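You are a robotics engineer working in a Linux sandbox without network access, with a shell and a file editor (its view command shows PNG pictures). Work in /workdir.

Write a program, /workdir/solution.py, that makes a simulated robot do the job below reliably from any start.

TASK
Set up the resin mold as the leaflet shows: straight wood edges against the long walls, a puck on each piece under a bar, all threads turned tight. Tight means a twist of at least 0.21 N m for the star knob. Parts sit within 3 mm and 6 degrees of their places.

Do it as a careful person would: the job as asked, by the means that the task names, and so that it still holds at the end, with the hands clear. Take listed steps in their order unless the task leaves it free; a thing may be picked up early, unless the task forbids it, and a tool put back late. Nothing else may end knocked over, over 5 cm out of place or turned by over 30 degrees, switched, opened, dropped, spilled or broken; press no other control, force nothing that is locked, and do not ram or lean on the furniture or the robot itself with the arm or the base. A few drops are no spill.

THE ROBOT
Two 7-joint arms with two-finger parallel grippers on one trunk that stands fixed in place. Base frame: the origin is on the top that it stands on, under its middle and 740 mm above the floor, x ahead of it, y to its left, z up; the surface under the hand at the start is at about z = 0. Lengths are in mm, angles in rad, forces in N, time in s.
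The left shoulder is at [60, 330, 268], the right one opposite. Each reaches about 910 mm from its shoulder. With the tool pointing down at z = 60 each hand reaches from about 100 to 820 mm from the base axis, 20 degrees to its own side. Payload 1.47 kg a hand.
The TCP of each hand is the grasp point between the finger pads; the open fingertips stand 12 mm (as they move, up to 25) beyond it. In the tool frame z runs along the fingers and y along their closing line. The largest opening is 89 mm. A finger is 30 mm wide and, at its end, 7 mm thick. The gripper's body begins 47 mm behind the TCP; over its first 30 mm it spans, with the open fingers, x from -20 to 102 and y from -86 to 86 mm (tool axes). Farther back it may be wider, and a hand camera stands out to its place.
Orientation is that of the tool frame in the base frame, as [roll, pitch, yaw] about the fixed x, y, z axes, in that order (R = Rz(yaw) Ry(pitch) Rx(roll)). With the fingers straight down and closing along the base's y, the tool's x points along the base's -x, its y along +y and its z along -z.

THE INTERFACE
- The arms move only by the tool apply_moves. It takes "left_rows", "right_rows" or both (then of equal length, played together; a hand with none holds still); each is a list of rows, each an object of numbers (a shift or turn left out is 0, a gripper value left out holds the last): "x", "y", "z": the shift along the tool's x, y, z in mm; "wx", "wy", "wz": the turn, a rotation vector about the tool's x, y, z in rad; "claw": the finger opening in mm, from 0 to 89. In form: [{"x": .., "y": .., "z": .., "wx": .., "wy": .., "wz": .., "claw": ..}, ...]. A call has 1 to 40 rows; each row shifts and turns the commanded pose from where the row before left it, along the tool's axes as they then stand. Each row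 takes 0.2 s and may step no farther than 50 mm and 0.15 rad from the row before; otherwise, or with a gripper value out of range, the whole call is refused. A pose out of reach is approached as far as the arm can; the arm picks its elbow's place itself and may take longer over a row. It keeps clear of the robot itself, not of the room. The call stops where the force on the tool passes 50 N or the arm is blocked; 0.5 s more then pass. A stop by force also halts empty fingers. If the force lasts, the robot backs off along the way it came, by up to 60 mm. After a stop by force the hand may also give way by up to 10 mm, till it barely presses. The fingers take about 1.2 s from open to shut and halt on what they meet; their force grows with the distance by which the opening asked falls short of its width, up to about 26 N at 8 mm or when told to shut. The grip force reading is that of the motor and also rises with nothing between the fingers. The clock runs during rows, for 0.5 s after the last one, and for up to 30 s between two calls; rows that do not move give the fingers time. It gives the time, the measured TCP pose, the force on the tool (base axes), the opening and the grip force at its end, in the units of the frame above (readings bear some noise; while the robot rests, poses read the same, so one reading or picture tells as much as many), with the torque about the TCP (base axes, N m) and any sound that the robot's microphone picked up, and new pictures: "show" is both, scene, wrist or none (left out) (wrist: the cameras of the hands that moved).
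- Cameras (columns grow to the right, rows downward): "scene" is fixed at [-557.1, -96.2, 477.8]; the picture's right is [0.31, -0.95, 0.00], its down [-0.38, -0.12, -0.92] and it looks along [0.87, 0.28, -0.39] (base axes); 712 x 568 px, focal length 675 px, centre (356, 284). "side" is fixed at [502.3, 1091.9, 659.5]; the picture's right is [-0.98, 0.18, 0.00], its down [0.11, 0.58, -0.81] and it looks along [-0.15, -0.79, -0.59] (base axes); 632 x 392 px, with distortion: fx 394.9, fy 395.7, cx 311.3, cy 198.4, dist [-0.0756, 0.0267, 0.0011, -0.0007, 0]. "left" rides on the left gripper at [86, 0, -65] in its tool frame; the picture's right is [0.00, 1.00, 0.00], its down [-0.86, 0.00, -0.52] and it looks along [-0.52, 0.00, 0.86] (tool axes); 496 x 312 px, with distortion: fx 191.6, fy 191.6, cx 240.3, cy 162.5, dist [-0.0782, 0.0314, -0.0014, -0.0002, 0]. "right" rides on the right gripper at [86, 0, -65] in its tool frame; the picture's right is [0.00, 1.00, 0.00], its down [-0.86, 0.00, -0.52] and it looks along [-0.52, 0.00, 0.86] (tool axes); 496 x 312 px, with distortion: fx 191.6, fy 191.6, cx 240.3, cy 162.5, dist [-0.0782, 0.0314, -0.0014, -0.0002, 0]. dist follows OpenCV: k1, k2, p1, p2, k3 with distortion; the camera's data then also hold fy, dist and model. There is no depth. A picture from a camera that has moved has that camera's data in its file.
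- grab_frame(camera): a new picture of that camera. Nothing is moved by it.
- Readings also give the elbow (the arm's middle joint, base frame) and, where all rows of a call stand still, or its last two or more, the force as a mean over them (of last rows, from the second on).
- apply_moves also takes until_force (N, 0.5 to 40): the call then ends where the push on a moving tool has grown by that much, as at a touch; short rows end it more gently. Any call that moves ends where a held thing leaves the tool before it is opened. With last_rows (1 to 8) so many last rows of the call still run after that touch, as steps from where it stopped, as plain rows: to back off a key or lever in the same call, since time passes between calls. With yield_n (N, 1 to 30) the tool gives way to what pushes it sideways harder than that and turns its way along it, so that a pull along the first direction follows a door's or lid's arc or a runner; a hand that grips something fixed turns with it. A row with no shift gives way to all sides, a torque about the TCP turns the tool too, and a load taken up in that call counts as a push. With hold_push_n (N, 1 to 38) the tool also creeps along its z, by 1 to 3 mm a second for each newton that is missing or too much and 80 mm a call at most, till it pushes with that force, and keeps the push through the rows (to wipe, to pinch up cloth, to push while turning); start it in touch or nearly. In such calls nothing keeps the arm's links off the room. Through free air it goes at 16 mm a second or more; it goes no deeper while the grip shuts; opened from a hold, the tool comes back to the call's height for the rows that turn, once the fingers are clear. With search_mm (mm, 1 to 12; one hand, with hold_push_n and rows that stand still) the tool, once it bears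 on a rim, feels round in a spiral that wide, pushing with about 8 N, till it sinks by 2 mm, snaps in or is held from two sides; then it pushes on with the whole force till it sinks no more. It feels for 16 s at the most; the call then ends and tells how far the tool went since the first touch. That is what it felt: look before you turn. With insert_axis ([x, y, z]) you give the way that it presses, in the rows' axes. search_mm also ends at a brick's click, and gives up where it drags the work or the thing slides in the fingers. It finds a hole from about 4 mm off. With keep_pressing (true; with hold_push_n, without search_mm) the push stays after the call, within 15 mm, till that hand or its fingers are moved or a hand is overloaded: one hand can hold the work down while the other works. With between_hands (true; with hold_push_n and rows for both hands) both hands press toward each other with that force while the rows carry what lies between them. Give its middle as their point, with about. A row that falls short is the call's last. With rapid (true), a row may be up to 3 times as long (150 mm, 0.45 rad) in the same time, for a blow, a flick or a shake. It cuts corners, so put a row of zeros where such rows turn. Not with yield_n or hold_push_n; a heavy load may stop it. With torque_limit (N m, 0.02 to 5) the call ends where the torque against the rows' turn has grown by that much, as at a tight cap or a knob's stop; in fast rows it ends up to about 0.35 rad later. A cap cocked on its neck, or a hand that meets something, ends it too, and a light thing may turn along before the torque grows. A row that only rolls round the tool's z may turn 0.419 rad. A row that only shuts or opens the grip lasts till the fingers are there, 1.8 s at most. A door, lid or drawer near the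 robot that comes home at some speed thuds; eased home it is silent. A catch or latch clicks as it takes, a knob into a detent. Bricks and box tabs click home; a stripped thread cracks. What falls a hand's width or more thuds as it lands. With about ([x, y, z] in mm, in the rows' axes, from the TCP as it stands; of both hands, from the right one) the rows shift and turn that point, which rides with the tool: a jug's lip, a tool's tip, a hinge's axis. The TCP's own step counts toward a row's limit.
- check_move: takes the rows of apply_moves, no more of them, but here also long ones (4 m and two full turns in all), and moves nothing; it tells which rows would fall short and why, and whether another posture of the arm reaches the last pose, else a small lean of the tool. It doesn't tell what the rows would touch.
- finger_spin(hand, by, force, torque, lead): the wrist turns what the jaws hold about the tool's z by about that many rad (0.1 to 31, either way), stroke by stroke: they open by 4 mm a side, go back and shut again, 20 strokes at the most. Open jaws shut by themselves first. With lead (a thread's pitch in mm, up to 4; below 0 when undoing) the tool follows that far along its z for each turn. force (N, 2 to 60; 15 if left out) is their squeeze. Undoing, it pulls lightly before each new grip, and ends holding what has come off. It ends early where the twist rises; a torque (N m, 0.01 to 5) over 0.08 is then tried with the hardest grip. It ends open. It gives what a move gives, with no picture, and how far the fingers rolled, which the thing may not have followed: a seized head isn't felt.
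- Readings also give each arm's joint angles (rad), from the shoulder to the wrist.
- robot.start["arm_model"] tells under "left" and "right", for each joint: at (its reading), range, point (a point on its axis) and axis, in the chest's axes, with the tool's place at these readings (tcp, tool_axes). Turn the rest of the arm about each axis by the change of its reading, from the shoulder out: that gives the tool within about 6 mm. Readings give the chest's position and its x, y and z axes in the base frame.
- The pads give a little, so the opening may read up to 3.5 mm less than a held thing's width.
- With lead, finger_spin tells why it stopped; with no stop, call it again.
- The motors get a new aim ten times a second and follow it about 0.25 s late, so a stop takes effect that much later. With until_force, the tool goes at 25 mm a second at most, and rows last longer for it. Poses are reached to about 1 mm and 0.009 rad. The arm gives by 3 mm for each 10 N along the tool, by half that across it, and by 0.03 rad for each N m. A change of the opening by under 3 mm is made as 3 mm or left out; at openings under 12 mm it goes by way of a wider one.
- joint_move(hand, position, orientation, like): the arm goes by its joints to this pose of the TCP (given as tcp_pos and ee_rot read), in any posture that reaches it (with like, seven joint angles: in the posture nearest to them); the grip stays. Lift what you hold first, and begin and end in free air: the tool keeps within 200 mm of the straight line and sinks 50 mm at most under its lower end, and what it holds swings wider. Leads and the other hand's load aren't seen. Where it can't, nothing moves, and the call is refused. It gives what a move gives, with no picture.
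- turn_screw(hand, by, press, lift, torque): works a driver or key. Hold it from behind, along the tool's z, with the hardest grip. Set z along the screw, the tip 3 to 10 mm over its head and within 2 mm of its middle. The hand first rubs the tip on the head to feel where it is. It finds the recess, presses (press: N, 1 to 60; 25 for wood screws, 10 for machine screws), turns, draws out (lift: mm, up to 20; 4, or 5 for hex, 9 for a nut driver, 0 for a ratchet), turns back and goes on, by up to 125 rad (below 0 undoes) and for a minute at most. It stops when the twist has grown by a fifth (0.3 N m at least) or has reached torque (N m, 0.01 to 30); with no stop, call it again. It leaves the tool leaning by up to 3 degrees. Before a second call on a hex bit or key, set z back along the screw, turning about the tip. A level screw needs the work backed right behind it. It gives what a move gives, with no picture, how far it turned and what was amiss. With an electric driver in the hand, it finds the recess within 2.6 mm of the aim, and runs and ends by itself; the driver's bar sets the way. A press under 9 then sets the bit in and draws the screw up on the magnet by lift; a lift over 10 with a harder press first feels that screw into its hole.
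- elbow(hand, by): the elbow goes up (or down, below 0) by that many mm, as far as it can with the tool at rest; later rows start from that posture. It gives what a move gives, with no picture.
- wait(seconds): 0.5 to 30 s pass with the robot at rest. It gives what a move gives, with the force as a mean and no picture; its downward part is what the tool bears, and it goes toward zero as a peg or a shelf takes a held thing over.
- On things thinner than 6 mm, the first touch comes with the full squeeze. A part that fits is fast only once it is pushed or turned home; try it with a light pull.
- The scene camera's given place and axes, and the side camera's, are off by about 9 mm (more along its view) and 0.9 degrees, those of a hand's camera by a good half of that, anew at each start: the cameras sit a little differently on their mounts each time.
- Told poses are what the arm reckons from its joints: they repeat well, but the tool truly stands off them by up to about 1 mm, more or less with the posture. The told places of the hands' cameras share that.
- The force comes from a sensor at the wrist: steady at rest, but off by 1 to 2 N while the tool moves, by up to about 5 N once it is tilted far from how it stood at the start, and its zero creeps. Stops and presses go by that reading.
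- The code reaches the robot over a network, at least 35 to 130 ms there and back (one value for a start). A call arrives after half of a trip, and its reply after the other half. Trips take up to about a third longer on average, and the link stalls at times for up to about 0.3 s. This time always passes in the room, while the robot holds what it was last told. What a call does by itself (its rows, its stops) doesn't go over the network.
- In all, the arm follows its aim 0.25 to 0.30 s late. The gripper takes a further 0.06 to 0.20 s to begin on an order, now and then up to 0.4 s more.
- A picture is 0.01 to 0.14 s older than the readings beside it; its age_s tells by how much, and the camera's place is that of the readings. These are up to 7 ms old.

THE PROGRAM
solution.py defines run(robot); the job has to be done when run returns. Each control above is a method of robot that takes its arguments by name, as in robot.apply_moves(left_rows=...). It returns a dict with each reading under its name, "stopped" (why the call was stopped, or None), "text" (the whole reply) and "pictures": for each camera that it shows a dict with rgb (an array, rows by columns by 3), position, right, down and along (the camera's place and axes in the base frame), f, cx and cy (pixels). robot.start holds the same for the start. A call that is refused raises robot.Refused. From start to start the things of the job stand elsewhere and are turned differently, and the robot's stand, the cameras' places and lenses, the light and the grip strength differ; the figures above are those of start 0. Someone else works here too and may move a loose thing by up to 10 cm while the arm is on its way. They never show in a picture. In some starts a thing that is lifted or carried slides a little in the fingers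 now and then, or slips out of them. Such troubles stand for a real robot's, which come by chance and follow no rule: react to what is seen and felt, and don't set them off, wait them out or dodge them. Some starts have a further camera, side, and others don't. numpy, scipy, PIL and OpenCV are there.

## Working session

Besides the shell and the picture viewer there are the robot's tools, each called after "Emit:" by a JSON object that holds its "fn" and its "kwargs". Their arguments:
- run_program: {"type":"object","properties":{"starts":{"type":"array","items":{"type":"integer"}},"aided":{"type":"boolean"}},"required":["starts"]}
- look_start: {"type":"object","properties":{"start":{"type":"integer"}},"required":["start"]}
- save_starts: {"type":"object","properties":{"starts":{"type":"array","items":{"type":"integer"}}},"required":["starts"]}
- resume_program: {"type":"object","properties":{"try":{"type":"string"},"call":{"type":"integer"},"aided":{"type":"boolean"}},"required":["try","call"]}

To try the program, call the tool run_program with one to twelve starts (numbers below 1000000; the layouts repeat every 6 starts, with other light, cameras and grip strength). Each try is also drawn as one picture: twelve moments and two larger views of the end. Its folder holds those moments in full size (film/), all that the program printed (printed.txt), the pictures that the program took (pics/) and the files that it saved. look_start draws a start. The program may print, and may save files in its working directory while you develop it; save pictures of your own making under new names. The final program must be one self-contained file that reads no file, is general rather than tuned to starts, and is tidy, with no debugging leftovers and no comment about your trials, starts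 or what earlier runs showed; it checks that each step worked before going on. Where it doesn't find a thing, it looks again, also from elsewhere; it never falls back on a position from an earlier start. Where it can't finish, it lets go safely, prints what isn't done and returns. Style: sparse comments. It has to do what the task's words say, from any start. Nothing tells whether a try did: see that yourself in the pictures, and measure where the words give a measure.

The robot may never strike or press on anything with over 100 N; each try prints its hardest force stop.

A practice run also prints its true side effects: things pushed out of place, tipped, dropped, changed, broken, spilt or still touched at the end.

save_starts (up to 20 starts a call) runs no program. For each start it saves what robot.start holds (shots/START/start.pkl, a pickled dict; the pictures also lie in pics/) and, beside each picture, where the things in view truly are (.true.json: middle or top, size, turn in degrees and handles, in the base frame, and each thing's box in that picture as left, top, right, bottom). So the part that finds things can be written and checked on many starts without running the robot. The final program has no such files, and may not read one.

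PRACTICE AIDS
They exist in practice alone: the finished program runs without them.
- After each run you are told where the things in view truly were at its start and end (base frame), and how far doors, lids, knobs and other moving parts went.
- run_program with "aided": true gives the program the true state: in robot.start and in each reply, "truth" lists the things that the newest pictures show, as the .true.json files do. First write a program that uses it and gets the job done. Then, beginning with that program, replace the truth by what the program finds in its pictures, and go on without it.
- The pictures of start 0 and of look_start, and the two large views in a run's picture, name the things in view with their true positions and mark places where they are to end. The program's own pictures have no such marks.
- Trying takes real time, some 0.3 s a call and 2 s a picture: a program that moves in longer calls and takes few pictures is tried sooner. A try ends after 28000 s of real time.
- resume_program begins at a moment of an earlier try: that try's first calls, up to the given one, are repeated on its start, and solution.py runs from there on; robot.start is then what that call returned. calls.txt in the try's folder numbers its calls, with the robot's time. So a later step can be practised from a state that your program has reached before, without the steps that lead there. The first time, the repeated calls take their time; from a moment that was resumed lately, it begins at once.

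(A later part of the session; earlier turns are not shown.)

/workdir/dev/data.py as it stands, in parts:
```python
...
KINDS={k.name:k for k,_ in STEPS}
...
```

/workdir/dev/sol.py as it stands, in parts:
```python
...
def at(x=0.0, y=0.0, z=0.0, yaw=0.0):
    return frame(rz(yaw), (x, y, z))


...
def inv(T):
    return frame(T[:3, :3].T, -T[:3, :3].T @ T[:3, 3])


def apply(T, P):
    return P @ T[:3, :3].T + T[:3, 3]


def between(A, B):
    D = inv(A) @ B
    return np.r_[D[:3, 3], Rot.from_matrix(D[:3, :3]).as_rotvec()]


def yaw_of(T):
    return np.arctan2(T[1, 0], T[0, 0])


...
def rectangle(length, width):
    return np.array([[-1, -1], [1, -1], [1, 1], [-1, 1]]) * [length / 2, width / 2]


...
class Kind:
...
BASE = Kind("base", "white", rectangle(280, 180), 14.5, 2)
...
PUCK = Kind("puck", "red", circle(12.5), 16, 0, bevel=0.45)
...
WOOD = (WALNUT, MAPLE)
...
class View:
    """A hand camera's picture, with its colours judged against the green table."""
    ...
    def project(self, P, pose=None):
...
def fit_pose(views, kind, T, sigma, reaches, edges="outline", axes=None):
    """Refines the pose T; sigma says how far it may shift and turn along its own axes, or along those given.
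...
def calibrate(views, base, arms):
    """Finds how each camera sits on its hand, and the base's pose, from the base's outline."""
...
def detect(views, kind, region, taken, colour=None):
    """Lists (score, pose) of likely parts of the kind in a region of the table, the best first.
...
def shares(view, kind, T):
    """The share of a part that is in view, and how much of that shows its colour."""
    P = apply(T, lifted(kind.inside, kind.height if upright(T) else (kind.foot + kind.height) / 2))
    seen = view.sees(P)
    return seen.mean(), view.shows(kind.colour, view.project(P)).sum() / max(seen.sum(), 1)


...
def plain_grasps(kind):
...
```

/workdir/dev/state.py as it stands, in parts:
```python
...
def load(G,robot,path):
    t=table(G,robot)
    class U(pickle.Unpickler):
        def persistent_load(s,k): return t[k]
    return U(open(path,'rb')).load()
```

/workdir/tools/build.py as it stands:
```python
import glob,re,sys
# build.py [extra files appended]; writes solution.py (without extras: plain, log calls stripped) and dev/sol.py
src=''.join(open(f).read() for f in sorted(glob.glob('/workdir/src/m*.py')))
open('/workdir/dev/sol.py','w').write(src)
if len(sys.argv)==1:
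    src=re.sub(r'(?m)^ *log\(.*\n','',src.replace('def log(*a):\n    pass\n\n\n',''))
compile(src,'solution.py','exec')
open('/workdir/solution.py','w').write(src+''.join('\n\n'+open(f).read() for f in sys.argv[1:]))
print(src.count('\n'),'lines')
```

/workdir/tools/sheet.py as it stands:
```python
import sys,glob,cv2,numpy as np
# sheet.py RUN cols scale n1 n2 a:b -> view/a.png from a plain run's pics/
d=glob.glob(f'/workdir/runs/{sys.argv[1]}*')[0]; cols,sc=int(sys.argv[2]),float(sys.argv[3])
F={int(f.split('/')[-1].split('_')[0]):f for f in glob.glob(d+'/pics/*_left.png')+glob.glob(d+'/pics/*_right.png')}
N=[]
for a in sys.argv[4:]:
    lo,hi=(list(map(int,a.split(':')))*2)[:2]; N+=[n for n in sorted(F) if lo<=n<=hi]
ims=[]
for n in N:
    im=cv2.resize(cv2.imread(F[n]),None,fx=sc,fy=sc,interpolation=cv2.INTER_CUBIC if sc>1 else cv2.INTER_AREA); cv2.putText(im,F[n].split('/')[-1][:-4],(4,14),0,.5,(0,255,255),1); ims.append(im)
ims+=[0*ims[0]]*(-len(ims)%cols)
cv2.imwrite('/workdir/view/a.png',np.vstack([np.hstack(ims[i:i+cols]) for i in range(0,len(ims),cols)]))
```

```bash
cd /workdir; cat dev/rec.py; cat dev/t_puck2.py; python tools/stats.py 029 030; python tools/sheet.py 032_start85 3 1.0 485:641 ; python - <<'E'
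import cv2
im=cv2.imread('/workdir/view/a.png'); print(im.shape)
E
```

```text
import pickle, time, traceback
class Rec:
    """Dev wrapper: logs calls, keeps pictures."""
    def __init__(s, robot):
        s._r=robot; s.Refused=robot.Refused; s.start=dict(robot.start); s.log=[]; s.pics=[]; s.w={}; s.n=0
        if 'arm_model' not in s.start: s.start['arm_model']=pickle.load(open('/workdir/shots/0/start.pkl','rb'))['arm_model']
        s.t=s.start['time_s']; s.note(s.start); s.f=open('trace.txt','w')
    job=None; g=None
    def say(s,*a):
        import numpy as np
        def f(x):
            if isinstance(x,np.ndarray):
                if x.shape==(6,): return '['+' '.join(f'{v:.1f}' for v in x[:3])+'|'+' '.join(f'{v*1e3:.0f}' for v in x[3:])+']'
                return '['+' '.join(f'{v:.4g}' for v in x.round(2).ravel())+']'
            return f'{x:.2f}' if isinstance(x,float) else str(x)
        s.g=s.g or open('log.txt','w')
        print(f'c{s.n} p{len(s.pics)-1}',*map(f,a),file=s.g,flush=True)
    def ctx(s):
        j=s.job
        if j is None: return None
        return dict(mount={a.name:a.mount.copy() for a in j.arms},green={a.name:a.green.copy() for a in j.arms},held={a.name:a.held and (a.held.kind.name,a.in_hand.copy()) for a in j.arms},
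                    base=j.world.base,parts=[(p.kind.name,p.pose.copy(),p.slot) for p in j.world.parts],call=s.n+1,stack=[f.name for f in traceback.extract_stack()[-10:-4]])
    def note(s,r):
        s.t=r.get('time_s',s.t)
        for h in ('left','right'):
            if h+'_gripper_width' in r: s.w[h]=r[h+'_gripper_width']
            if h in (r.get('pictures') or {}): s.pics.append((h,r['pictures'][h],s.w.get(h,89),s.t,s.ctx()))
        if r.get('truth'): s.truth=r['truth']
    def __getattr__(s,name):
        def call(**k):
            t=time.time()
            try: r=getattr(s._r,name)(**k)
            except s.Refused as e:
                s.n+=1; print(s.n,'REFUSED',name,{a:b for a,b in k.items() if 'rows' not in a},e,file=s.f,flush=True); raise
            s.note(r); s.n+=1; s.last=r
            h=k.get('hand') or k.get('camera') or ('left' if 'left_rows' in k else 'right' if 'right_rows' in k else '')
            opt={a:(len(b) if 'rows' in a and isinstance(b,list) else b) for a,b in k.items() if a not in('hand','position','orientation','like','camera')}
            line=f"{s.n} t={s.t:.1f} {name} {h} {opt} real={time.time()-t:.1f}"
            if h and h+'_tcp_pos' in r: line+=f" p={r[h+'_tcp_pos']} F={r[h+'_wrist_force']} T={r[h+'_torque']} w={r[h+'_gripper_width']} g={r[h+'_finger_force']} q={[round(v,2) for v in r[h+'_joint angles']]}"
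            if 'like' in k: line+=f" like={[round(v,2) for v in k['like']]}"
            if r.get('stopped'): line+=f" STOP {r['stopped']}"
            if 'leant' in r.get('text','') or 'short' in r.get('text','') or name in('finger_spin',) or 'search_mm' in k or 'sound' in r.get('text','') or 'heard' in r.get('text',''): line+=' TEXT '+' | '.join(l for l in r['text'].splitlines() if not l.startswith(('left_','right_','chest','time_s')))
            print(line,file=s.f,flush=True)
            return r
        return call
    def save(s): pickle.dump(s.pics,open('pics.pkl','wb'))
from data import *
ims=[]
for s,idx in ((57,(75,80,85,90)),(58,(73,78,83,88)),(59,(78,88,98,103))):
    V,arms=load(f'021_start{s}'); row=[]
    for i in idx:
        v=V[i]; T=v.tool@v.ctx['held'][v.hand][1]; k=5
        im=overlay(v,[(PUCK,T)],3,k,'all'); c=v.project(apply(T,np.array([0,0,8.])))*k
        im=np.uint8(255*(im/255)**0.6)
        row.append(cv2.getRectSubPix(im,(330,300),tuple(map(float,c.round()))))
    ims.append(np.hstack(row))
cv2.imwrite('/workdir/view/a.png',np.vstack(ims)[...,::-1])
long wall 24 tries [(1, 19), (2, 3), (4, 2)] left [-0.7  0.3  2.4] z [-1.2 -0.3  0.6] x [-0.7  0.2  1.3] y [-0.2  0.1  0.4] yaw 6.0 n 206.0
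cross wall 36 tries [(1, 33), (3, 2), (2, 1)] left [-1.4 -0.1  4.4] z [-1.7 -0.9 -0.1] x [0. 0. 0.] y [-0.8 -0.2  0.7] yaw 7.0 n 83.0
walnut 48 tries [(1, 48)] left [-0.3  0.3  1.3] z [-1.1  0.5  1.9] x [-1.8  0.   2.3] y [-1.1  8.8 19. ] yaw 14.0 n 41.0
maple 48 tries [(1, 48)] left [-1.4  0.4  2.1] z [-1.3  0.6  2.8] x [-4.9 -0.9  1.4] y [-0.9  8.8 18.2] yaw 13.0 n 73.0
puck 48 tries [(1, 48)] left [-1.   0.1  2.8] z [-1.8 -0.1  1.4] x [-1.1 -0.2  0.8] y [-1.1  0.3  1.6] yaw 0.0 n 11.0
clamp bar 24 tries [(1, 24)] left [-0.7  0.2  0.9] z [-0.5 -0.2  0.7] x [-0.8  0.3  1.1] y [-0.7  0.1  0.5] yaw 6.0 n 146.0
star knob 72 tries [(1, 57), (4, 14), (2, 1)] left [-1.7 -0.5  0.9] z [-0.8  0.5  1.6] x [-0.8  0.1  1.2] y [-0.8  0.   0.9] yaw 0.0 n 17.0
(3744, 1488, 3)
```

```bash
cd /workdir; python - <<'E'
import cv2,glob,numpy as np
d='runs/032_start85/pics/'
N=[478,481,490,494,499,511,514,519,538,546,556,561,570,583,600,603,609,623,626,631,636,641,650,660]
ims=[]
for n in N:
    f=glob.glob(d+f'{n}_*.png')[0]; im=cv2.imread(f); cv2.putText(im,f.split('/')[-1][:-4],(4,14),0,.5,(0,255,255),1); ims.append(im)
cv2.imwrite('view/a.png',np.vstack([np.hstack(ims[i:i+3]) for i in range(0,12,3)]))
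cv2.imwrite('view/b.png',np.vstack([np.hstack(ims[i:i+3]) for i in range(12,24,3)]))
E
```

```text
(no output)
```

View /workdir/view/a.png

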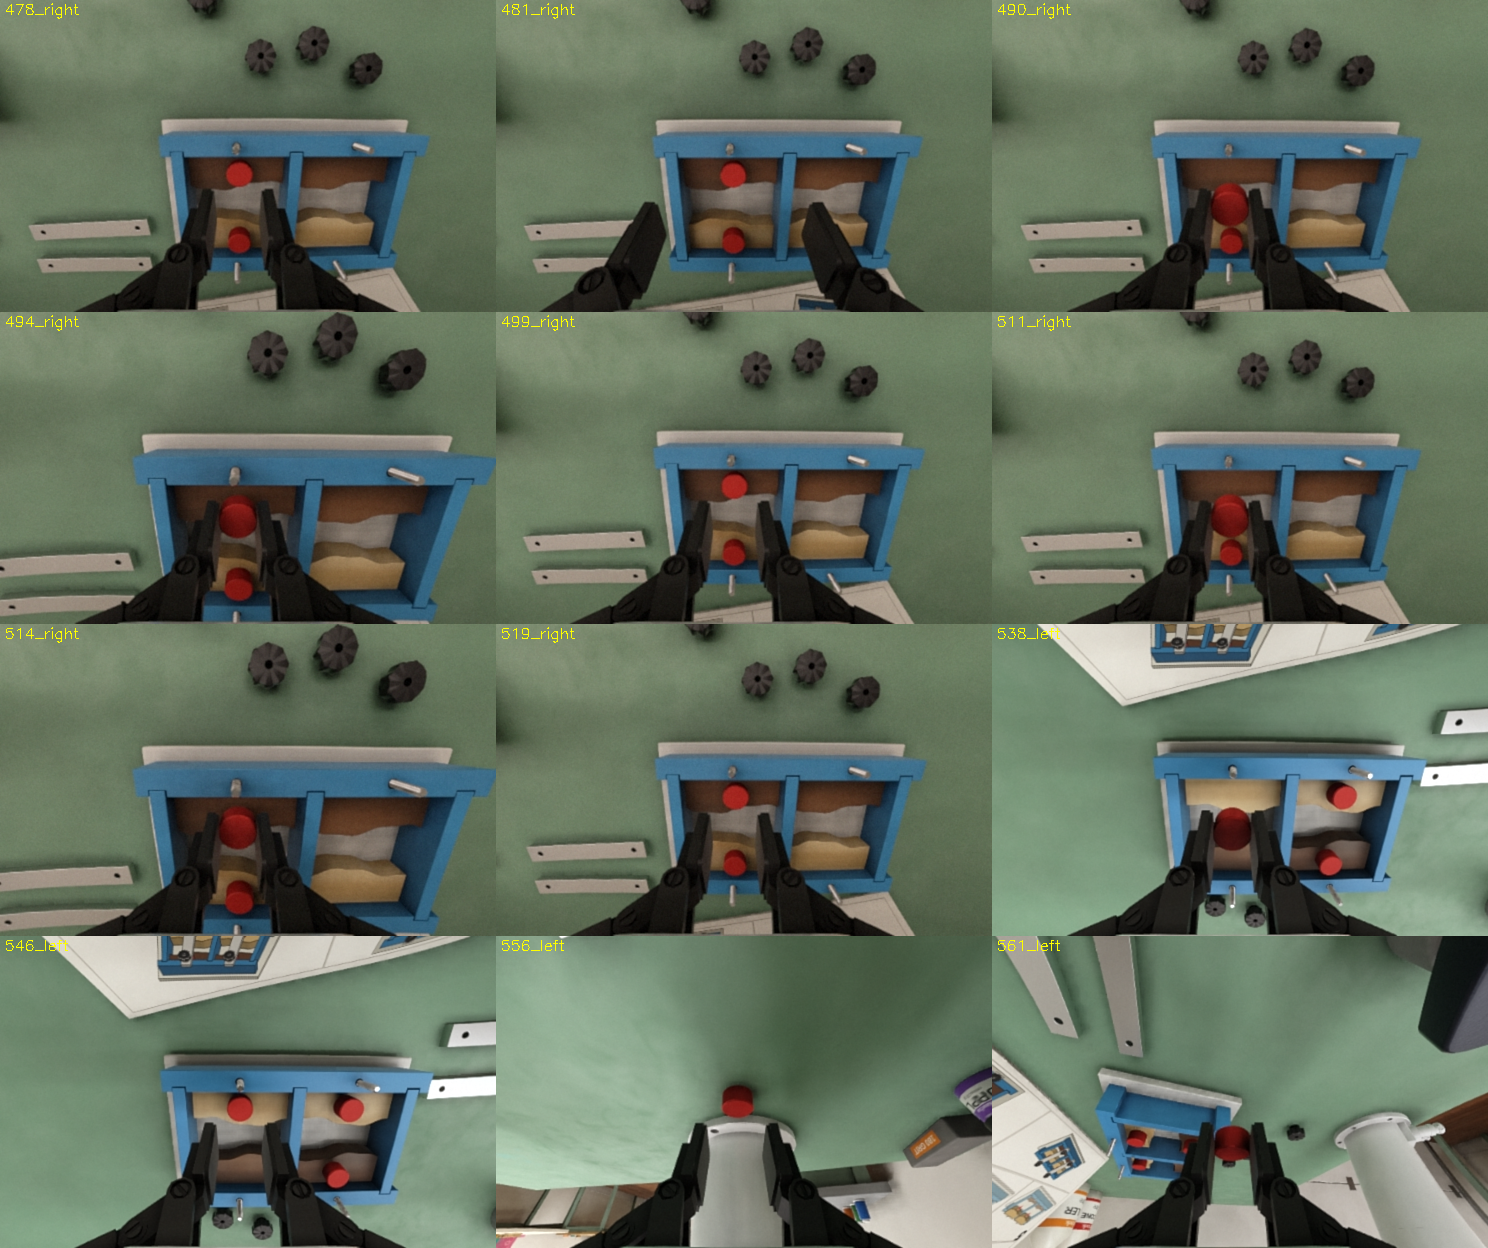

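View /workdir/view/b.png

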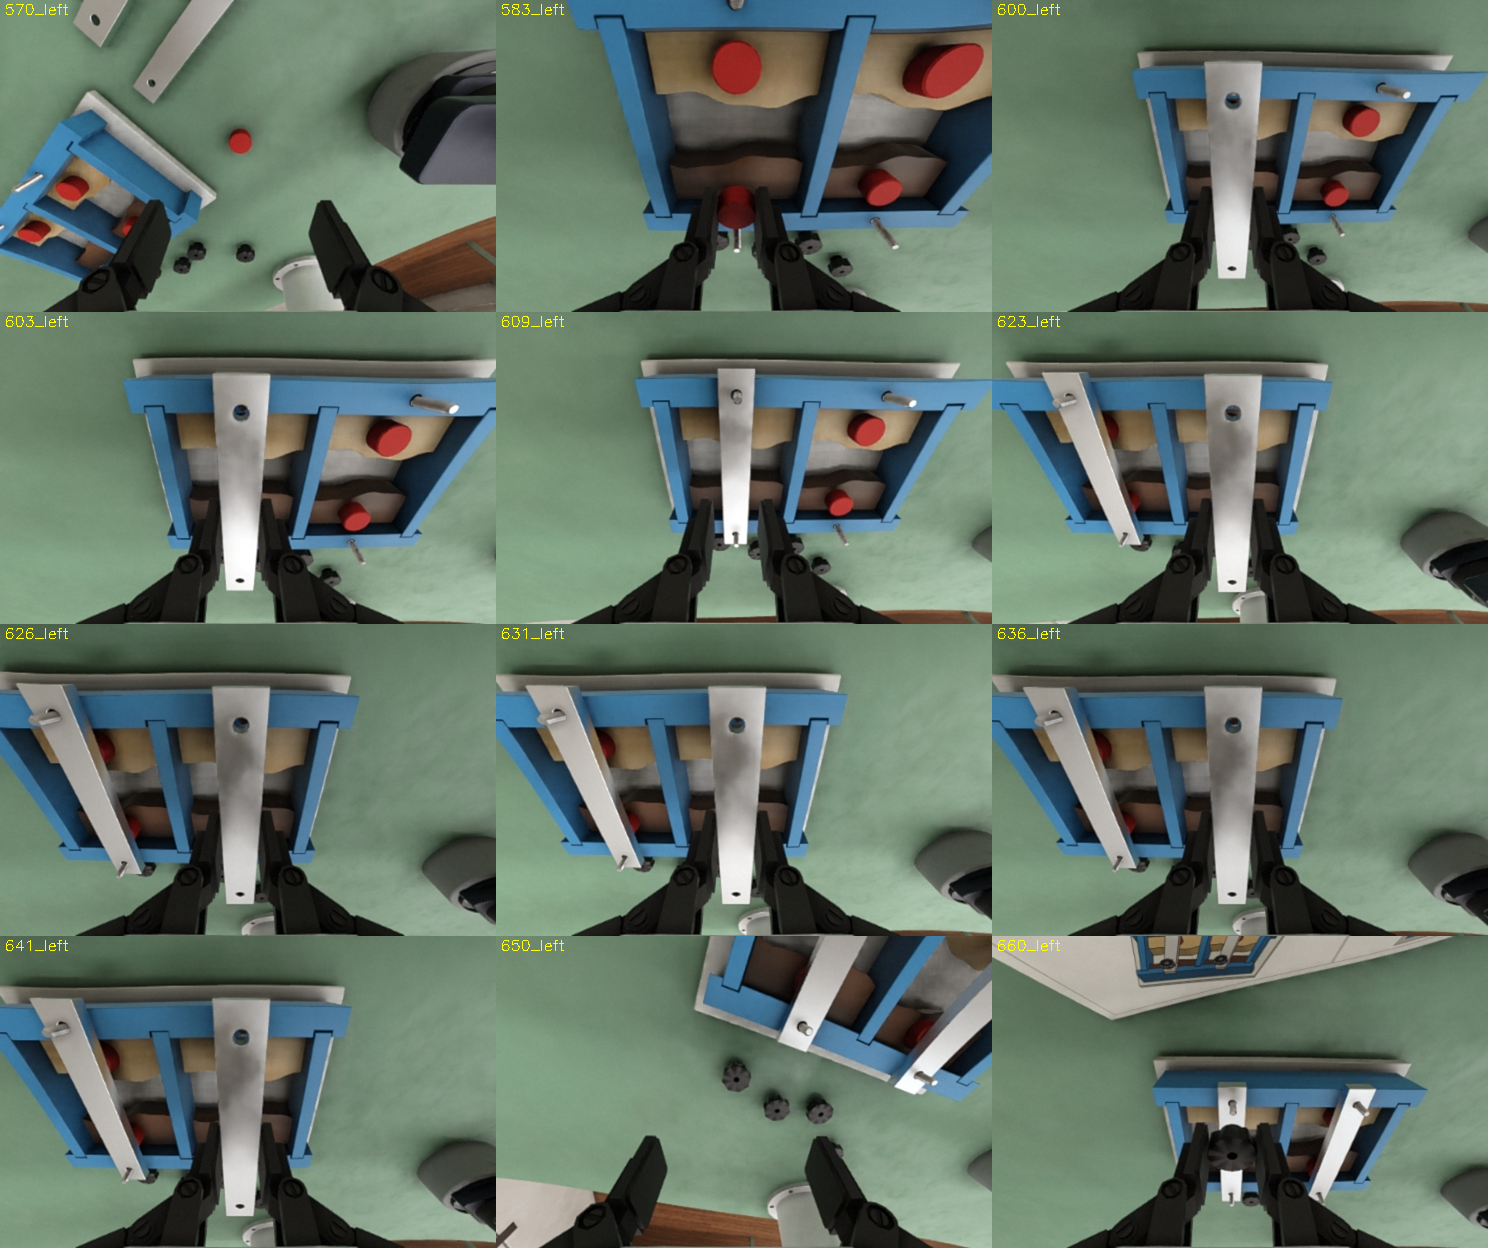

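```bash
cd /workdir; python tools/build.py >/dev/null; cat > dev/t_p85.py <<'E'
import sys,json,glob,cv2,numpy as np,types
sys.path.insert(0,'/workdir/dev')
from sol import *
np.set_printoptions(precision=2,suppress=True,linewidth=200)
d='/workdir/runs/032_start85/pics/'
arms={h:types.SimpleNamespace(name=h,mount=np.zeros(6),opening=89,green=np.array([115.,140,112])) for h in('left','right')}
def V(n,w=89):
    f=glob.glob(d+f'{n:03d}_[lr]*.png')[0]; h=f.split('_')[-1][:-4]
    p=json.load(open(f[:-3]+'json')); p['rgb']=cv2.imread(f)[...,::-1]; arms[h].opening=w
    return View(p,arms[h])
S=[V(n) for n in (8,11,14,17,24,27,29,32,34,39,42,45,49)]
found=detect(S,BASE,((-100,-900),(1000,900)),lambda P:P[...,2]<0)
base=calibrate(S,found[0][1],list(arms.values())); base=calibrate(S,base,list(arms.values()))
print(base[:2,3],np.degrees(yaw_of(base)),[a.mount for a in arms.values()])
B=base
for n,w in [(470,25),(473,25),(478,30),(481,89),(490,25),(494,25),(499,30),(511,25),(514,25),(519,30),(538,25),(541,25),(546,30),(580,25),(583,25),(588,30),(600,24),(603,24),(609,30)]:
    v=V(n,w)
    B,c=fit_pose([v],BASE,B,[5,5,0.5,.001,.001,.03],(12,8,4,2,2),'top')
    out=[]
    for x in(-56,56):
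        for y in (-40,40):
            T,k=fit_pose([v],PUCK,B@at(x,y,39),[2,2,0,0,0,0],(6,3,2))
            if shares(v,PUCK,T)[1]>0.8 and shares(v,PUCK,T)[0]>0.8: out.append(f'{x,y}:{between(B@at(x,y,39),T)[:2]} {k}')
    print(n,v.hand,between(base,B)[[0,1,2,5]]*[1,1,1,1e3],c,'tool',apply(inv(B),v.tool[:3,3]),*out)
    if w==25:
        g=[g for g in plain_grasps(PUCK)][0]
        T,k=fit_pose([v],PUCK,v.tool@inv(g.pose),[3,3,3,0,0,0],(12,6,3,2),'all'); print('     held',between(v.tool@inv(g.pose),T)[:3],k,apply(inv(B),T[:3,3]))
E
python dev/t_p85.py
```

```text
[384.94 144.04] 41.18801228900214 [array([-0.76,  0.24, -5.88, -0.  ,  0.01, -0.  ]), array([ 5.  ,  1.16, -9.19,  0.01, -0.01, -0.  ])]
470 right [0.95 0.   0.05 2.6 ] 31 tool [-55.35  35.58 135.61] (-56, -40):[ 2.25 -0.06] 16
     held [ 1.04 -2.57 -1.48] 13 [-52.69  44.2  107.26]
473 right [1.43 0.   0.21 1.24] 7 tool [-55.92  33.71  90.26] (-56, -40):[ 2.46 -0.29] 19 (-56, 40):[ 0.17 -0.02] 0
     held [ 1.07 -2.59 -1.47] 13 [-53.34  42.16  61.87]
478 right [1.28 0.   0.25 2.53] 28 tool [-55.79  33.73 135.39] (-56, -40):[2.52 0.21] 24 (-56, 40):[ 2.63 -0.15] 10
481 right [0.88 0.   0.27 1.01] 38 tool [-53.48  34.9  136.08] (-56, -40):[2.79 0.35] 24 (-56, 40):[ 2.77 -0.02] 12
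490 right [1.09 0.   0.31 3.08] 29 tool [-56.05  35.42 135.72] (-56, -40):[2.2  0.31] 15
     held [ 1.25 -2.62 -1.08] 14 [-53.3   44.14 107.83]
494 right [1.37 0.   0.45 1.79] 8 tool [-55.72  34.9   90.59] (-56, -40):[ 2.43 -0.04] 19 (-56, 40):[0. 0.] 0
     held [ 1.29 -2.66 -1.19] 14 [-53.1   43.52  62.54]
499 right [0.98 0.   0.39 2.75] 28 tool [-54.57  33.99 134.76] (-56, -40):[2.56 0.53] 24 (-56, 40):[3.03 0.34] 12
511 right [1.11 0.   0.44 4.15] 30 tool [-55.94  35.21 135.95] (-56, -40):[2.12 0.2 ] 16
     held [ 1.42 -2.59 -1.89] 14 [-53.22  44.28 107.31]
514 right [1.41 0.   0.48 3.31] 9 tool [-56.69  34.2   89.41] (-56, -40):[ 2.47 -0.2 ] 20 (-56, 40):[ 1.61 -2.97] 1
     held [ 1.54 -2.54 -1.68] 13 [-54.03  43.34  61.  ]
519 right [1.03 0.   0.43 5.06] 28 tool [-55.17  33.95 135.67] (-56, -40):[2.32 0.62] 24 (-56, 40):[3.04 0.65] 10
538 left [0.39 0.   0.37 0.81] 30 tool [ 56.91 -34.27 135.64] (-56, -40):[ 2.82 -0.87] 21 (-56, 40):[ 3.06 -0.77] 16
     held [ 0.63 -0.23 -1.54] 14 [ 56.79 -42.54 107.13]
541 left [0.34 0.   0.15 1.42] 7 tool [ 55.59 -35.68  90.45] (-56, -40):[ 2.34 -0.83] 20 (56, -40):[-0.28  4.9 ] 1
     held [ 0.63 -0.21 -1.48] 13 [ 55.47 -43.93  62.01]
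546 left [0.3  0.   0.03 4.18] 30 tool [ 56.38 -35.65 135.45] (-56, -40):[ 2.5  -0.65] 21 (56, -40):[ 0.33 -1.81] 19
580 left [0.01 0.   0.03 1.01] 44 tool [ 56.67  38.03 132.87] (-56, -40):[ 2.98 -0.66] 24 (-56, 40):[ 3.59 -0.59] 23 (56, -40):[ 0.54 -1.11] 23
     held [-0.95  0.08 -0.87] 18 [ 56.75  38.98 103.88]
583 left [0.01 0.   0.03 1.01] 0 tool [56.75 38.47 87.38] (-56, -40):[ 2.91 -0.58] 20 (-56, 40):[ 3.6 -0.7] 22 (56, -40):[ 0.35 -1.16] 18 (56, 40):[0. 0.] 0
     held [-0.5   0.16 -0.49] 16 [56.93 38.97 58.76]
588 left [0.08 0.   0.03 0.84] 44 tool [ 56.01  38.82 133.11] (-56, -40):[ 2.84 -0.8 ] 24 (-56, 40):[ 3.46 -0.67] 24 (56, -40):[ 0.44 -1.18] 22 (56, 40):[ 0.69 -1.53] 22
600 left [ 0.28  0.01 -0.13  1.41] 50 tool [ 56.53  -2.75 131.57] (-56, -40):[ 2.5  -0.98] 24 (-56, 40):[ 3.1 -0.6] 24
603 left [ 0.21 -0.16 -0.14  1.61] 12 tool [ 57.45   0.11 110.05] (-56, -40):[ 2.48 -0.63] 24 (-56, 40):[ 3.02 -0.34] 24
609 left [ 0.22 -0.08 -0.28  0.94] 58 tool [ 56.71  -0.82 132.2 ] (-56, -40):[ 2.61 -0.54] 24 (-56, 40):[ 3.18 -0.4 ] 24
```

```bash
cd /workdir; cat tools/held.py; cat dev/data.py; cat src/m2_kin.py | sed -n 1,60p; python tools/sheet.py 032_start85 4 0.75 8:49
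```

```text
import sys,re,glob,numpy as np
from collections import defaultdict
D=defaultdict(list)
for f in sorted(sum([glob.glob(f'/workdir/runs/{r}_*/log.txt') for r in sys.argv[1:]],[])):
    cur=None
    for l in open(f):
        m=re.match(r'c(\d+) p\d+ (.*?) (left|right) \[.*-> .* (slot|spot)',l)
        if m: cur=dict(run=f.split('/')[-2],c=m[1],slot=m[4]=='slot',held=[],left=[]); D[m[2]].append(cur); continue
        if ' @' in l or 'trouble' in l: cur=None
        if not cur: continue
        m=re.match(r'c\d+ p\d+ held \[(.*?)\|(.*?)\] (\d+) \[(.*?)\|(.*?)\] (\d+)',l)
        if m: cur['held'].append([*map(float,m[1].split()),*map(float,m[2].split()),int(m[3]),*map(float,m[4].split()),*map(float,m[5].split()),int(m[6])])
        m=re.match(r'c\d+ p\d+ left ([-\d.]+)$',l)
        if m: cur['left'].append((len(cur['held']),float(m[1])))
for k,L in D.items():
    L=[c for c in L if c['slot'] and len(c['held'])>1]
    ok=[c for c in L if len(c['held'])==2]
    H=np.array([c['held'] for c in ok])
    print(k,len(L),'first try',len(ok))
    np.set_printoptions(precision=1,suppress=True,linewidth=160)
    print('  mean',H[:,0].mean(0),'\n  std ',H[:,0].std(0),'\n  std2',H[:,1].std(0),' ratio',np.percentile(H[:,1,6]/H[:,0,6],[2,50,98]))
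    for c in L:
        if len(c['held'])>2 or abs(c['held'][0][7])>1.6: print('   ',c['run'],c['c'],len(c['held']),[np.array(h)[[0,2,6,7,9,11,13]].tolist() for h in c['held'][:3]],c['left'][:3])
from fake import *
class A:
    def __init__(s,n): s.name=n; s.mount=np.zeros(6); s.green=np.array([115.,140,112]); s.opening=89
def load(run):
    arms={h:A(h) for h in ('left','right')}; V=[]
    for h,p,w,t,tr in pickle.load(open(f'/workdir/runs/{run}/pics.pkl','rb')):
        if isinstance(tr,dict): arms[h].mount=tr['mount'][h].copy(); arms[h].green=tr['green'][h]
        arms[h].opening=w; V.append(View(p,arms[h])); V[-1].ctx=tr; V[-1].t=t; V[-1].green=arms[h].green
    return V,list(arms.values())
RUNS=['010_start%d'%s for s in (12,33,9,10,32,49)]
def lay(run): return true_parts(truth(int(run.split('start')[1])%6))
np.set_printoptions(precision=3,suppress=True,linewidth=170)
def drawmap(W,V=None,extra=(),k=.5,lo=(-300,-800),hi=(1150,850)):
    c=grid(lo,hi,1/k); P=lifted(c,1.); im=np.zeros(c.shape[:2]+(3,),np.uint8)
    im[W.lookup(W.inset,P,-1)>0]=(60,60,60); im[W.lookup(np.float32(W.bare),P,0)>.5]=(90,150,90)
    if W.clutter is not None:
        h=W.lookup(np.float32((W.clutter<0).sum(2)),P,0); m=h>.3; im[m]=np.c_[np.minimum(255,120+h[m]*8),h[m]*9,h[m]*0]
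        im[abs(W.leaflet_distance(P))<2]=(255,255,255); im[abs(c@W.wall[:2]-W.wall[2])<2]=(255,0,255)
    im[abs(W.stand_distance(P))<2]=(200,200,255)
    im=np.ascontiguousarray(im)
    for parts,col in ((extra,(255,255,0)),(W.parts+[Part(BASE,W.base)],(0,255,255))):
        for p in parts: cv2.polylines(im,[np.int32((apply(p.pose,lifted(p.kind.outline,0))[:,:2]-lo)[:,::-1]*k)],True,col)
    return im.transpose(1,0,2)[::-1]
KINDS={k.name:k for k,_ in STEPS}
def overlay(v,items,reach=3,k=2.5,edges="outline"):
    im=cv2.resize(np.uint8(v.rgb*(0.6+0.4*v.clear[...,None])),None,fx=k,fy=k,interpolation=cv2.INTER_CUBIC)
    for kind,T in items:
        for z in (kind.foot,kind.height):
            for u in v.project(apply(T,lifted(kind.points,z))): cv2.circle(im,np.int32((u+.5)*k-.5+.5).tolist(),0,(255,255,0),1)
        P,u,n=edge_matches(v,kind,T,reach,edges)
        for x in u: cv2.circle(im,np.int32((x+.5)*k-.5+.5).tolist(),1,(255,0,0),-1)
    return im


# ---------------------------------------------------------------- the robot's shape

UPPER = np.array([52.5, 0, 293.0])
FORE = np.array([-77.5, 0, 342.5])
HAND = np.array([-76.0, 0, 246.8])
FLIP = np.diag([-1.0, -1.0, 1.0])
DOWN = np.diag([1.0, -1.0, -1.0])
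CAMERA = frame(ry(-0.543) @ rz(np.pi / 2), (85.7, 0, -65.2))
OPEN = 89.0

# Capsules of the left arm: link, both ends, radius.
LINKS = [
    (0, (0, 0, -110), (0, 20, 0), 46), (1, (0, -72, 0), (0, -72, 95), 46), (1, (0, -36, 105), (0, 0, 115), 46),
    (1, (0, 0, 150), (0, 0, 220), 45), (2, (-30, -8, -40), (0, -20, 0), 45), (3, (0, 55, 0), (-77.5, 35, 70), 44),
    (3, (-77.5, 0, 100), (-77.5, 0, 170), 42), (4, (0, 20, -140), (0, 40, -110), 36),
    (4, (0, 40, -75), (0, 40, 0), 35), (5, (0, -25, 0), (-76, 0, 0), 43), (5, (-76, 0, 35), (-76, 0, 100), 41)]


def reach_of_tips(opening):
    return np.sqrt(54.7 ** 2 - (opening / 2 - 9.5) ** 2) - 30


def hand_balls(opening):
    """The gripper as balls (x, y, z, radius) in the tool frame."""
    tip, y = reach_of_tips(opening), opening / 2
    side = [(x, y + 3.5, tip - z, 3.5) for x in np.linspace(-12, 12, 5) for z in (3, 9, 16, 24, 33, 42)]
    side += [(x, y + r, tip - z, r) for x in (-3, 3) for z, r in ((17, 6), (24, 6), (32, 6), (43, 7.5), (58, 13))]
    side += [(x, 37 + 0.81 * y, tip - z, 12) for x in (-6, 6) for z in (68, 80)]
    side += [(0, 45, -88, 18), (0, 24, -68, 24), (0, 16, -100, 33), (0, 12, -130, 35)]
    side += [(-46, 9, z, 17) for z in (-91, -109)]
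    middle = [(0, 0, -68, 24), (91, 0, -81, 25), (60, 0, -105, 10)]
    return np.vstack([side, np.array(side) * [1, -1, 1, 1], middle])


class Chain:
    def __init__(self, start, hand):
        model = start["arm_model"][hand]
        self.shoulder = np.add(model["point"][0], start["chest position"])
        self.range = np.array(model["range"])
        up = np.sign(model["axis"][0][2])
        self.sign = np.array([up, 1, up, 1, up, 1, up])
        balls = [(link, p * [1, -up, 1], r) for link, a, b, r in LINKS
                 for p in np.linspace(a, b, 2 + int(norm(np.subtract(a, b)) / 45))]
        self.link, self.centre, self.radius = map(np.array, zip(*balls))

    def frames(self, q):
        q = np.asarray(q) * self.sign
        R, axes = np.eye(3), []
        for j in range(7):
            R = R @ (ry if j % 2 else rz)(q[..., j])
            axes.append(R)
        elbow = self.shoulder + axes[2] @ UPPER
        wrist = elbow + axes[3] @ FORE
        return axes, elbow, wrist, wrist + axes[5] @ HAND, R @ FLIP

    def pose(self, q):
        p, R = self.frames(q)[3:]
        return frame(R, p)
```

View /workdir/view/a.png

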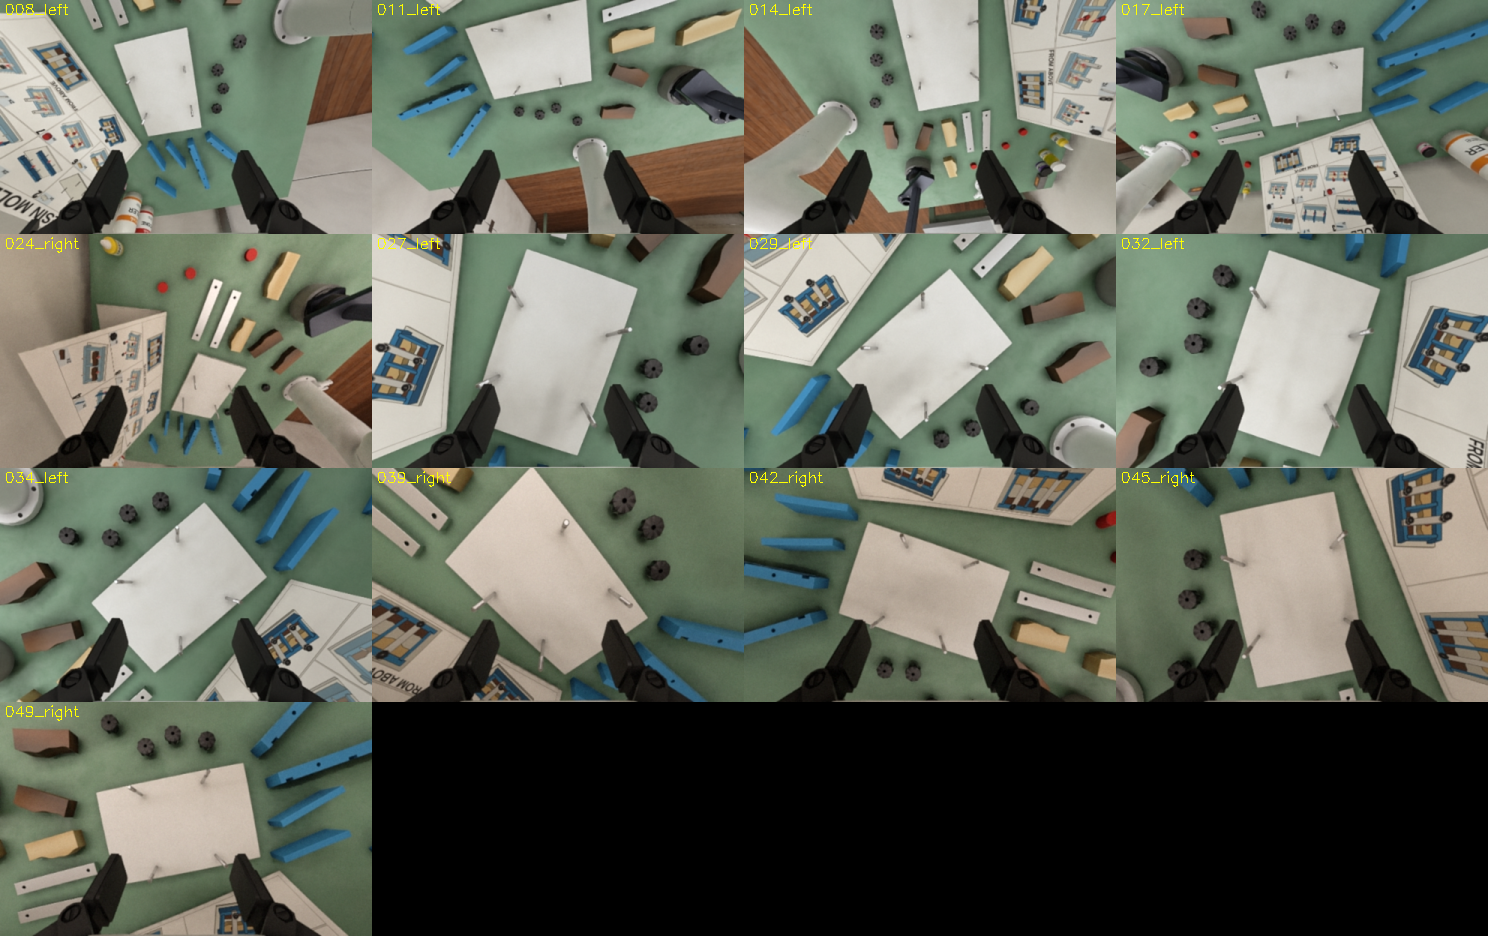

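```bash
cd /workdir/dev; cat > t_lat.py <<'E'
from data import *
import glob,sys
from collections import defaultdict
for d in sorted(sum([glob.glob(f'/workdir/runs/{a}*') for a in sys.argv[1:]],[])):
    try: V,arms=load(d.split('/')[-1])
    except Exception as e: continue
    D=defaultdict(list)
    for v in V:
        c=v.ctx
        if not c or not c['held'][v.hand]: continue
        k,ih=c['held'][v.hand]; kind=KINDS[k]
        if abs(ih[2,2])<0.9: continue
        ih=ih.copy(); ih[1,3]=0
        T0=v.tool@ih
        turns=np.r_[1,1,1,np.full(3,bool(kind.ways))]
        T,n=fit_pose([v],kind,T0,turns*[1,3,1,.002,.002,.004],(6,3,2),'all')
        if kind not in WOOD: D[v.hand,k[:5]].append((inv(v.tool)@T)[1,3])
    for h in('left','right'):
        print(d.split('/')[-1],h,' '.join(f'{k}:{np.median(x):5.2f}~{np.std(x):.2f}({len(x)})' for (hh,k),x in D.items() if hh==h))
E
OMP_NUM_THREADS=1 python t_lat.py 028 029 030
```

```text
028_start62 left long :-0.36~0.16(5) cross:-0.10~0.06(7) puck:-0.28~0.05(4) star :-0.18~0.04(4)
028_start62 right puck:-0.02~0.24(4) clamp:-0.01~0.03(4) star :-0.13~0.04(4)
028_start63 left 
028_start63 right 
028_start64 left long : 0.18~0.02(4) cross: 0.35~0.08(6) puck: 0.33~0.17(8) clamp: 0.28~0.02(4) star : 0.37~0.06(4)
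028_start64 right star : 0.03~0.16(7)
028_start65 left long :-0.34~0.08(12) cross:-0.16~0.01(2)
028_start65 right 
028_start66 left long :-0.25~0.06(12) cross:-0.31~0.07(9) puck:-0.32~0.21(4) clamp:-0.32~0.02(4) star :-0.37~0.03(4)
028_start66 right puck: 0.44~0.29(4) star : 0.26~0.06(4)
028_start67 left long :-0.17~0.06(4) cross:-0.10~0.10(6) puck:-0.34~0.14(7) clamp:-0.01~0.02(4) star :-0.12~0.02(2)
028_start67 right star :-0.03~0.05(6)
028_start68 left long : 0.44~0.03(9) cross: 0.75~0.11(6) puck: 0.37~0.12(8) clamp: 0.41~0.04(4) star : 0.40~0.05(4)
028_start68 right star : 2.03~0.10(4)
028_start70 left long :-0.09~0.04(4) cross:-0.21~0.07(6) puck:-0.15~0.22(8) clamp:-0.07~0.06(4) star :-0.13~0.03(5)
028_start70 right star : 0.45~0.05(4)
028_start72 left long : 0.29~0.07(4) cross: 0.41~0.12(6)
028_start72 right 
028_start73 left long : 0.19~0.01(4) cross: 0.31~0.08(6) puck: 0.17~0.14(7) clamp: 0.25~0.03(4) star : 0.19~0.05(5)
028_start73 right star :-0.81~0.04(6)
029_start0 left long : 0.24~0.01(4) cross: 0.24~0.05(7) puck: 0.22~0.12(2) clamp: 0.26~0.02(4) star : 0.21~0.05(4)
029_start0 right puck: 0.25~0.07(2) star : 0.25~0.03(4)
029_start1 left long : 0.18~0.03(4) cross: 0.30~0.07(6) puck: 0.29~0.11(7) clamp: 0.30~0.02(4) star : 0.19~0.03(2)
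029_start1 right puck: 0.18~0.17(2) star : 0.03~0.09(6)
029_start2 left long : 0.06~0.04(5) cross:-0.00~0.04(6) puck: 0.20~0.31(8) clamp: 0.07~0.02(4) star : 0.01~0.05(5)
029_start2 right star : 0.45~0.06(10)
029_start3 left star : 0.26~0.00(2)
029_start3 right long :-0.14~0.03(4) cross:-0.27~0.05(6) puck:-0.02~0.14(2) clamp:-0.16~0.05(4) star :-0.15~0.02(6)
029_start4 left long : 0.19~0.02(4) cross: 0.26~0.05(6) puck: 0.14~0.11(8) clamp: 0.20~0.05(4) star : 0.16~0.07(6)
029_start4 right star : 0.49~0.02(2)
029_start5 left long :-0.08~0.16(4) cross:-0.07~0.05(8) puck: 0.08~0.31(7) clamp:-0.06~0.02(4) star :-0.10~0.04(4)
029_start5 right star :-0.15~0.04(4)
030_start74 left long : 0.52~0.06(7) cross: 0.51~0.08(6) puck: 0.40~0.18(8) clamp: 0.48~0.03(4) star : 0.42~0.02(4)
030_start74 right star : 0.17~0.01(4)
030_start75 left star : 0.86~0.04(2)
030_start75 right long : 0.51~0.08(6) cross: 0.62~0.08(6) puck: 0.53~0.08(4) clamp: 0.60~0.04(4) star : 0.56~0.05(6)
030_start76 left long : 0.45~0.03(4) cross: 0.38~0.10(6) puck:-0.03~0.08(8) clamp: 0.42~0.08(4) star : 0.34~0.07(7)
030_start76 right star :-0.52~0.16(4)
030_start77 left long : 0.28~0.07(4) cross: 0.31~0.05(6) puck: 0.29~0.14(6) clamp: 0.24~0.02(4) star : 0.25~0.04(4)
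030_start77 right star : 0.22~0.06(7)
030_start78 left long : 0.02~0.05(4) cross: 0.04~0.09(8) puck: 0.05~0.29(2) clamp: 0.04~0.01(4) star : 0.05~0.05(4)
030_start78 right puck: 0.53~0.13(4) star : 0.19~0.16(4)
030_start79 left long : 0.58~0.09(7) cross: 0.61~0.13(6) puck: 0.46~0.14(7) clamp: 0.54~0.01(4) star : 0.48~0.02(2)
030_start79 right puck:-0.84~0.23(2) star :-0.60~0.07(12)
```

```bash
cd /workdir/dev; cat > t_fing.py <<'E'
from data import *
V,arms=load('028_start68')
V2,_=load('030_start79')
for i,v in enumerate(V[:16]): print(i,v.hand,v.ctx and v.ctx['stack'][-3:])
FINGER=Kind("finger","black",rectangle(30,7),13,2)
ims=[]
for v in (V[9],V[13],V2[9],V2[13]):
    v.mount=(V if v in V else V2)[30].ctx['mount'][v.hand]
    k=5; im=cv2.resize(np.uint8(255*(v.rgb/255)**0.5),None,fx=k,fy=k,interpolation=cv2.INTER_CUBIC)
    for s in (1,-1):
        for z in (12,-1,-20):
            P=np.array([(x,s*y,z) for x,y in((15,44.4),(15,51.4),(-15,51.4),(-15,44.4))])
            u=v.project(apply(v.tool,P)); cv2.polylines(im,[np.int32((u+.5)*k)],True,(255,255,0),1)
    ims.append(np.hstack([im[190*k:290*k,100*k:180*k],im[190*k:290*k,300*k:380*k]]))
cv2.imwrite('/workdir/view/a.png',np.vstack([np.hstack(ims[:2]),np.hstack(ims[2:])])[...,::-1])
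E
OMP_NUM_THREADS=1 python t_fing.py
```

```text
0 left None
1 right None
2 left ['look', 'look', 'rows']
3 right ['look', 'look', 'rows']
4 left ['look', 'look', 'rows']
5 right ['look', 'look', 'rows']
6 left ['look', 'look', 'rows']
7 right ['look', 'look', 'rows']
8 left ['look', 'look', 'rows']
9 right ['look', 'look', 'rows']
10 left ['look', 'look', 'rows']
11 left ['look', 'look', 'rows']
12 left ['look', 'look', 'rows']
13 left ['look', 'look', 'rows']
14 right ['look', 'look', 'rows']
15 right ['look', 'look', 'rows']
```

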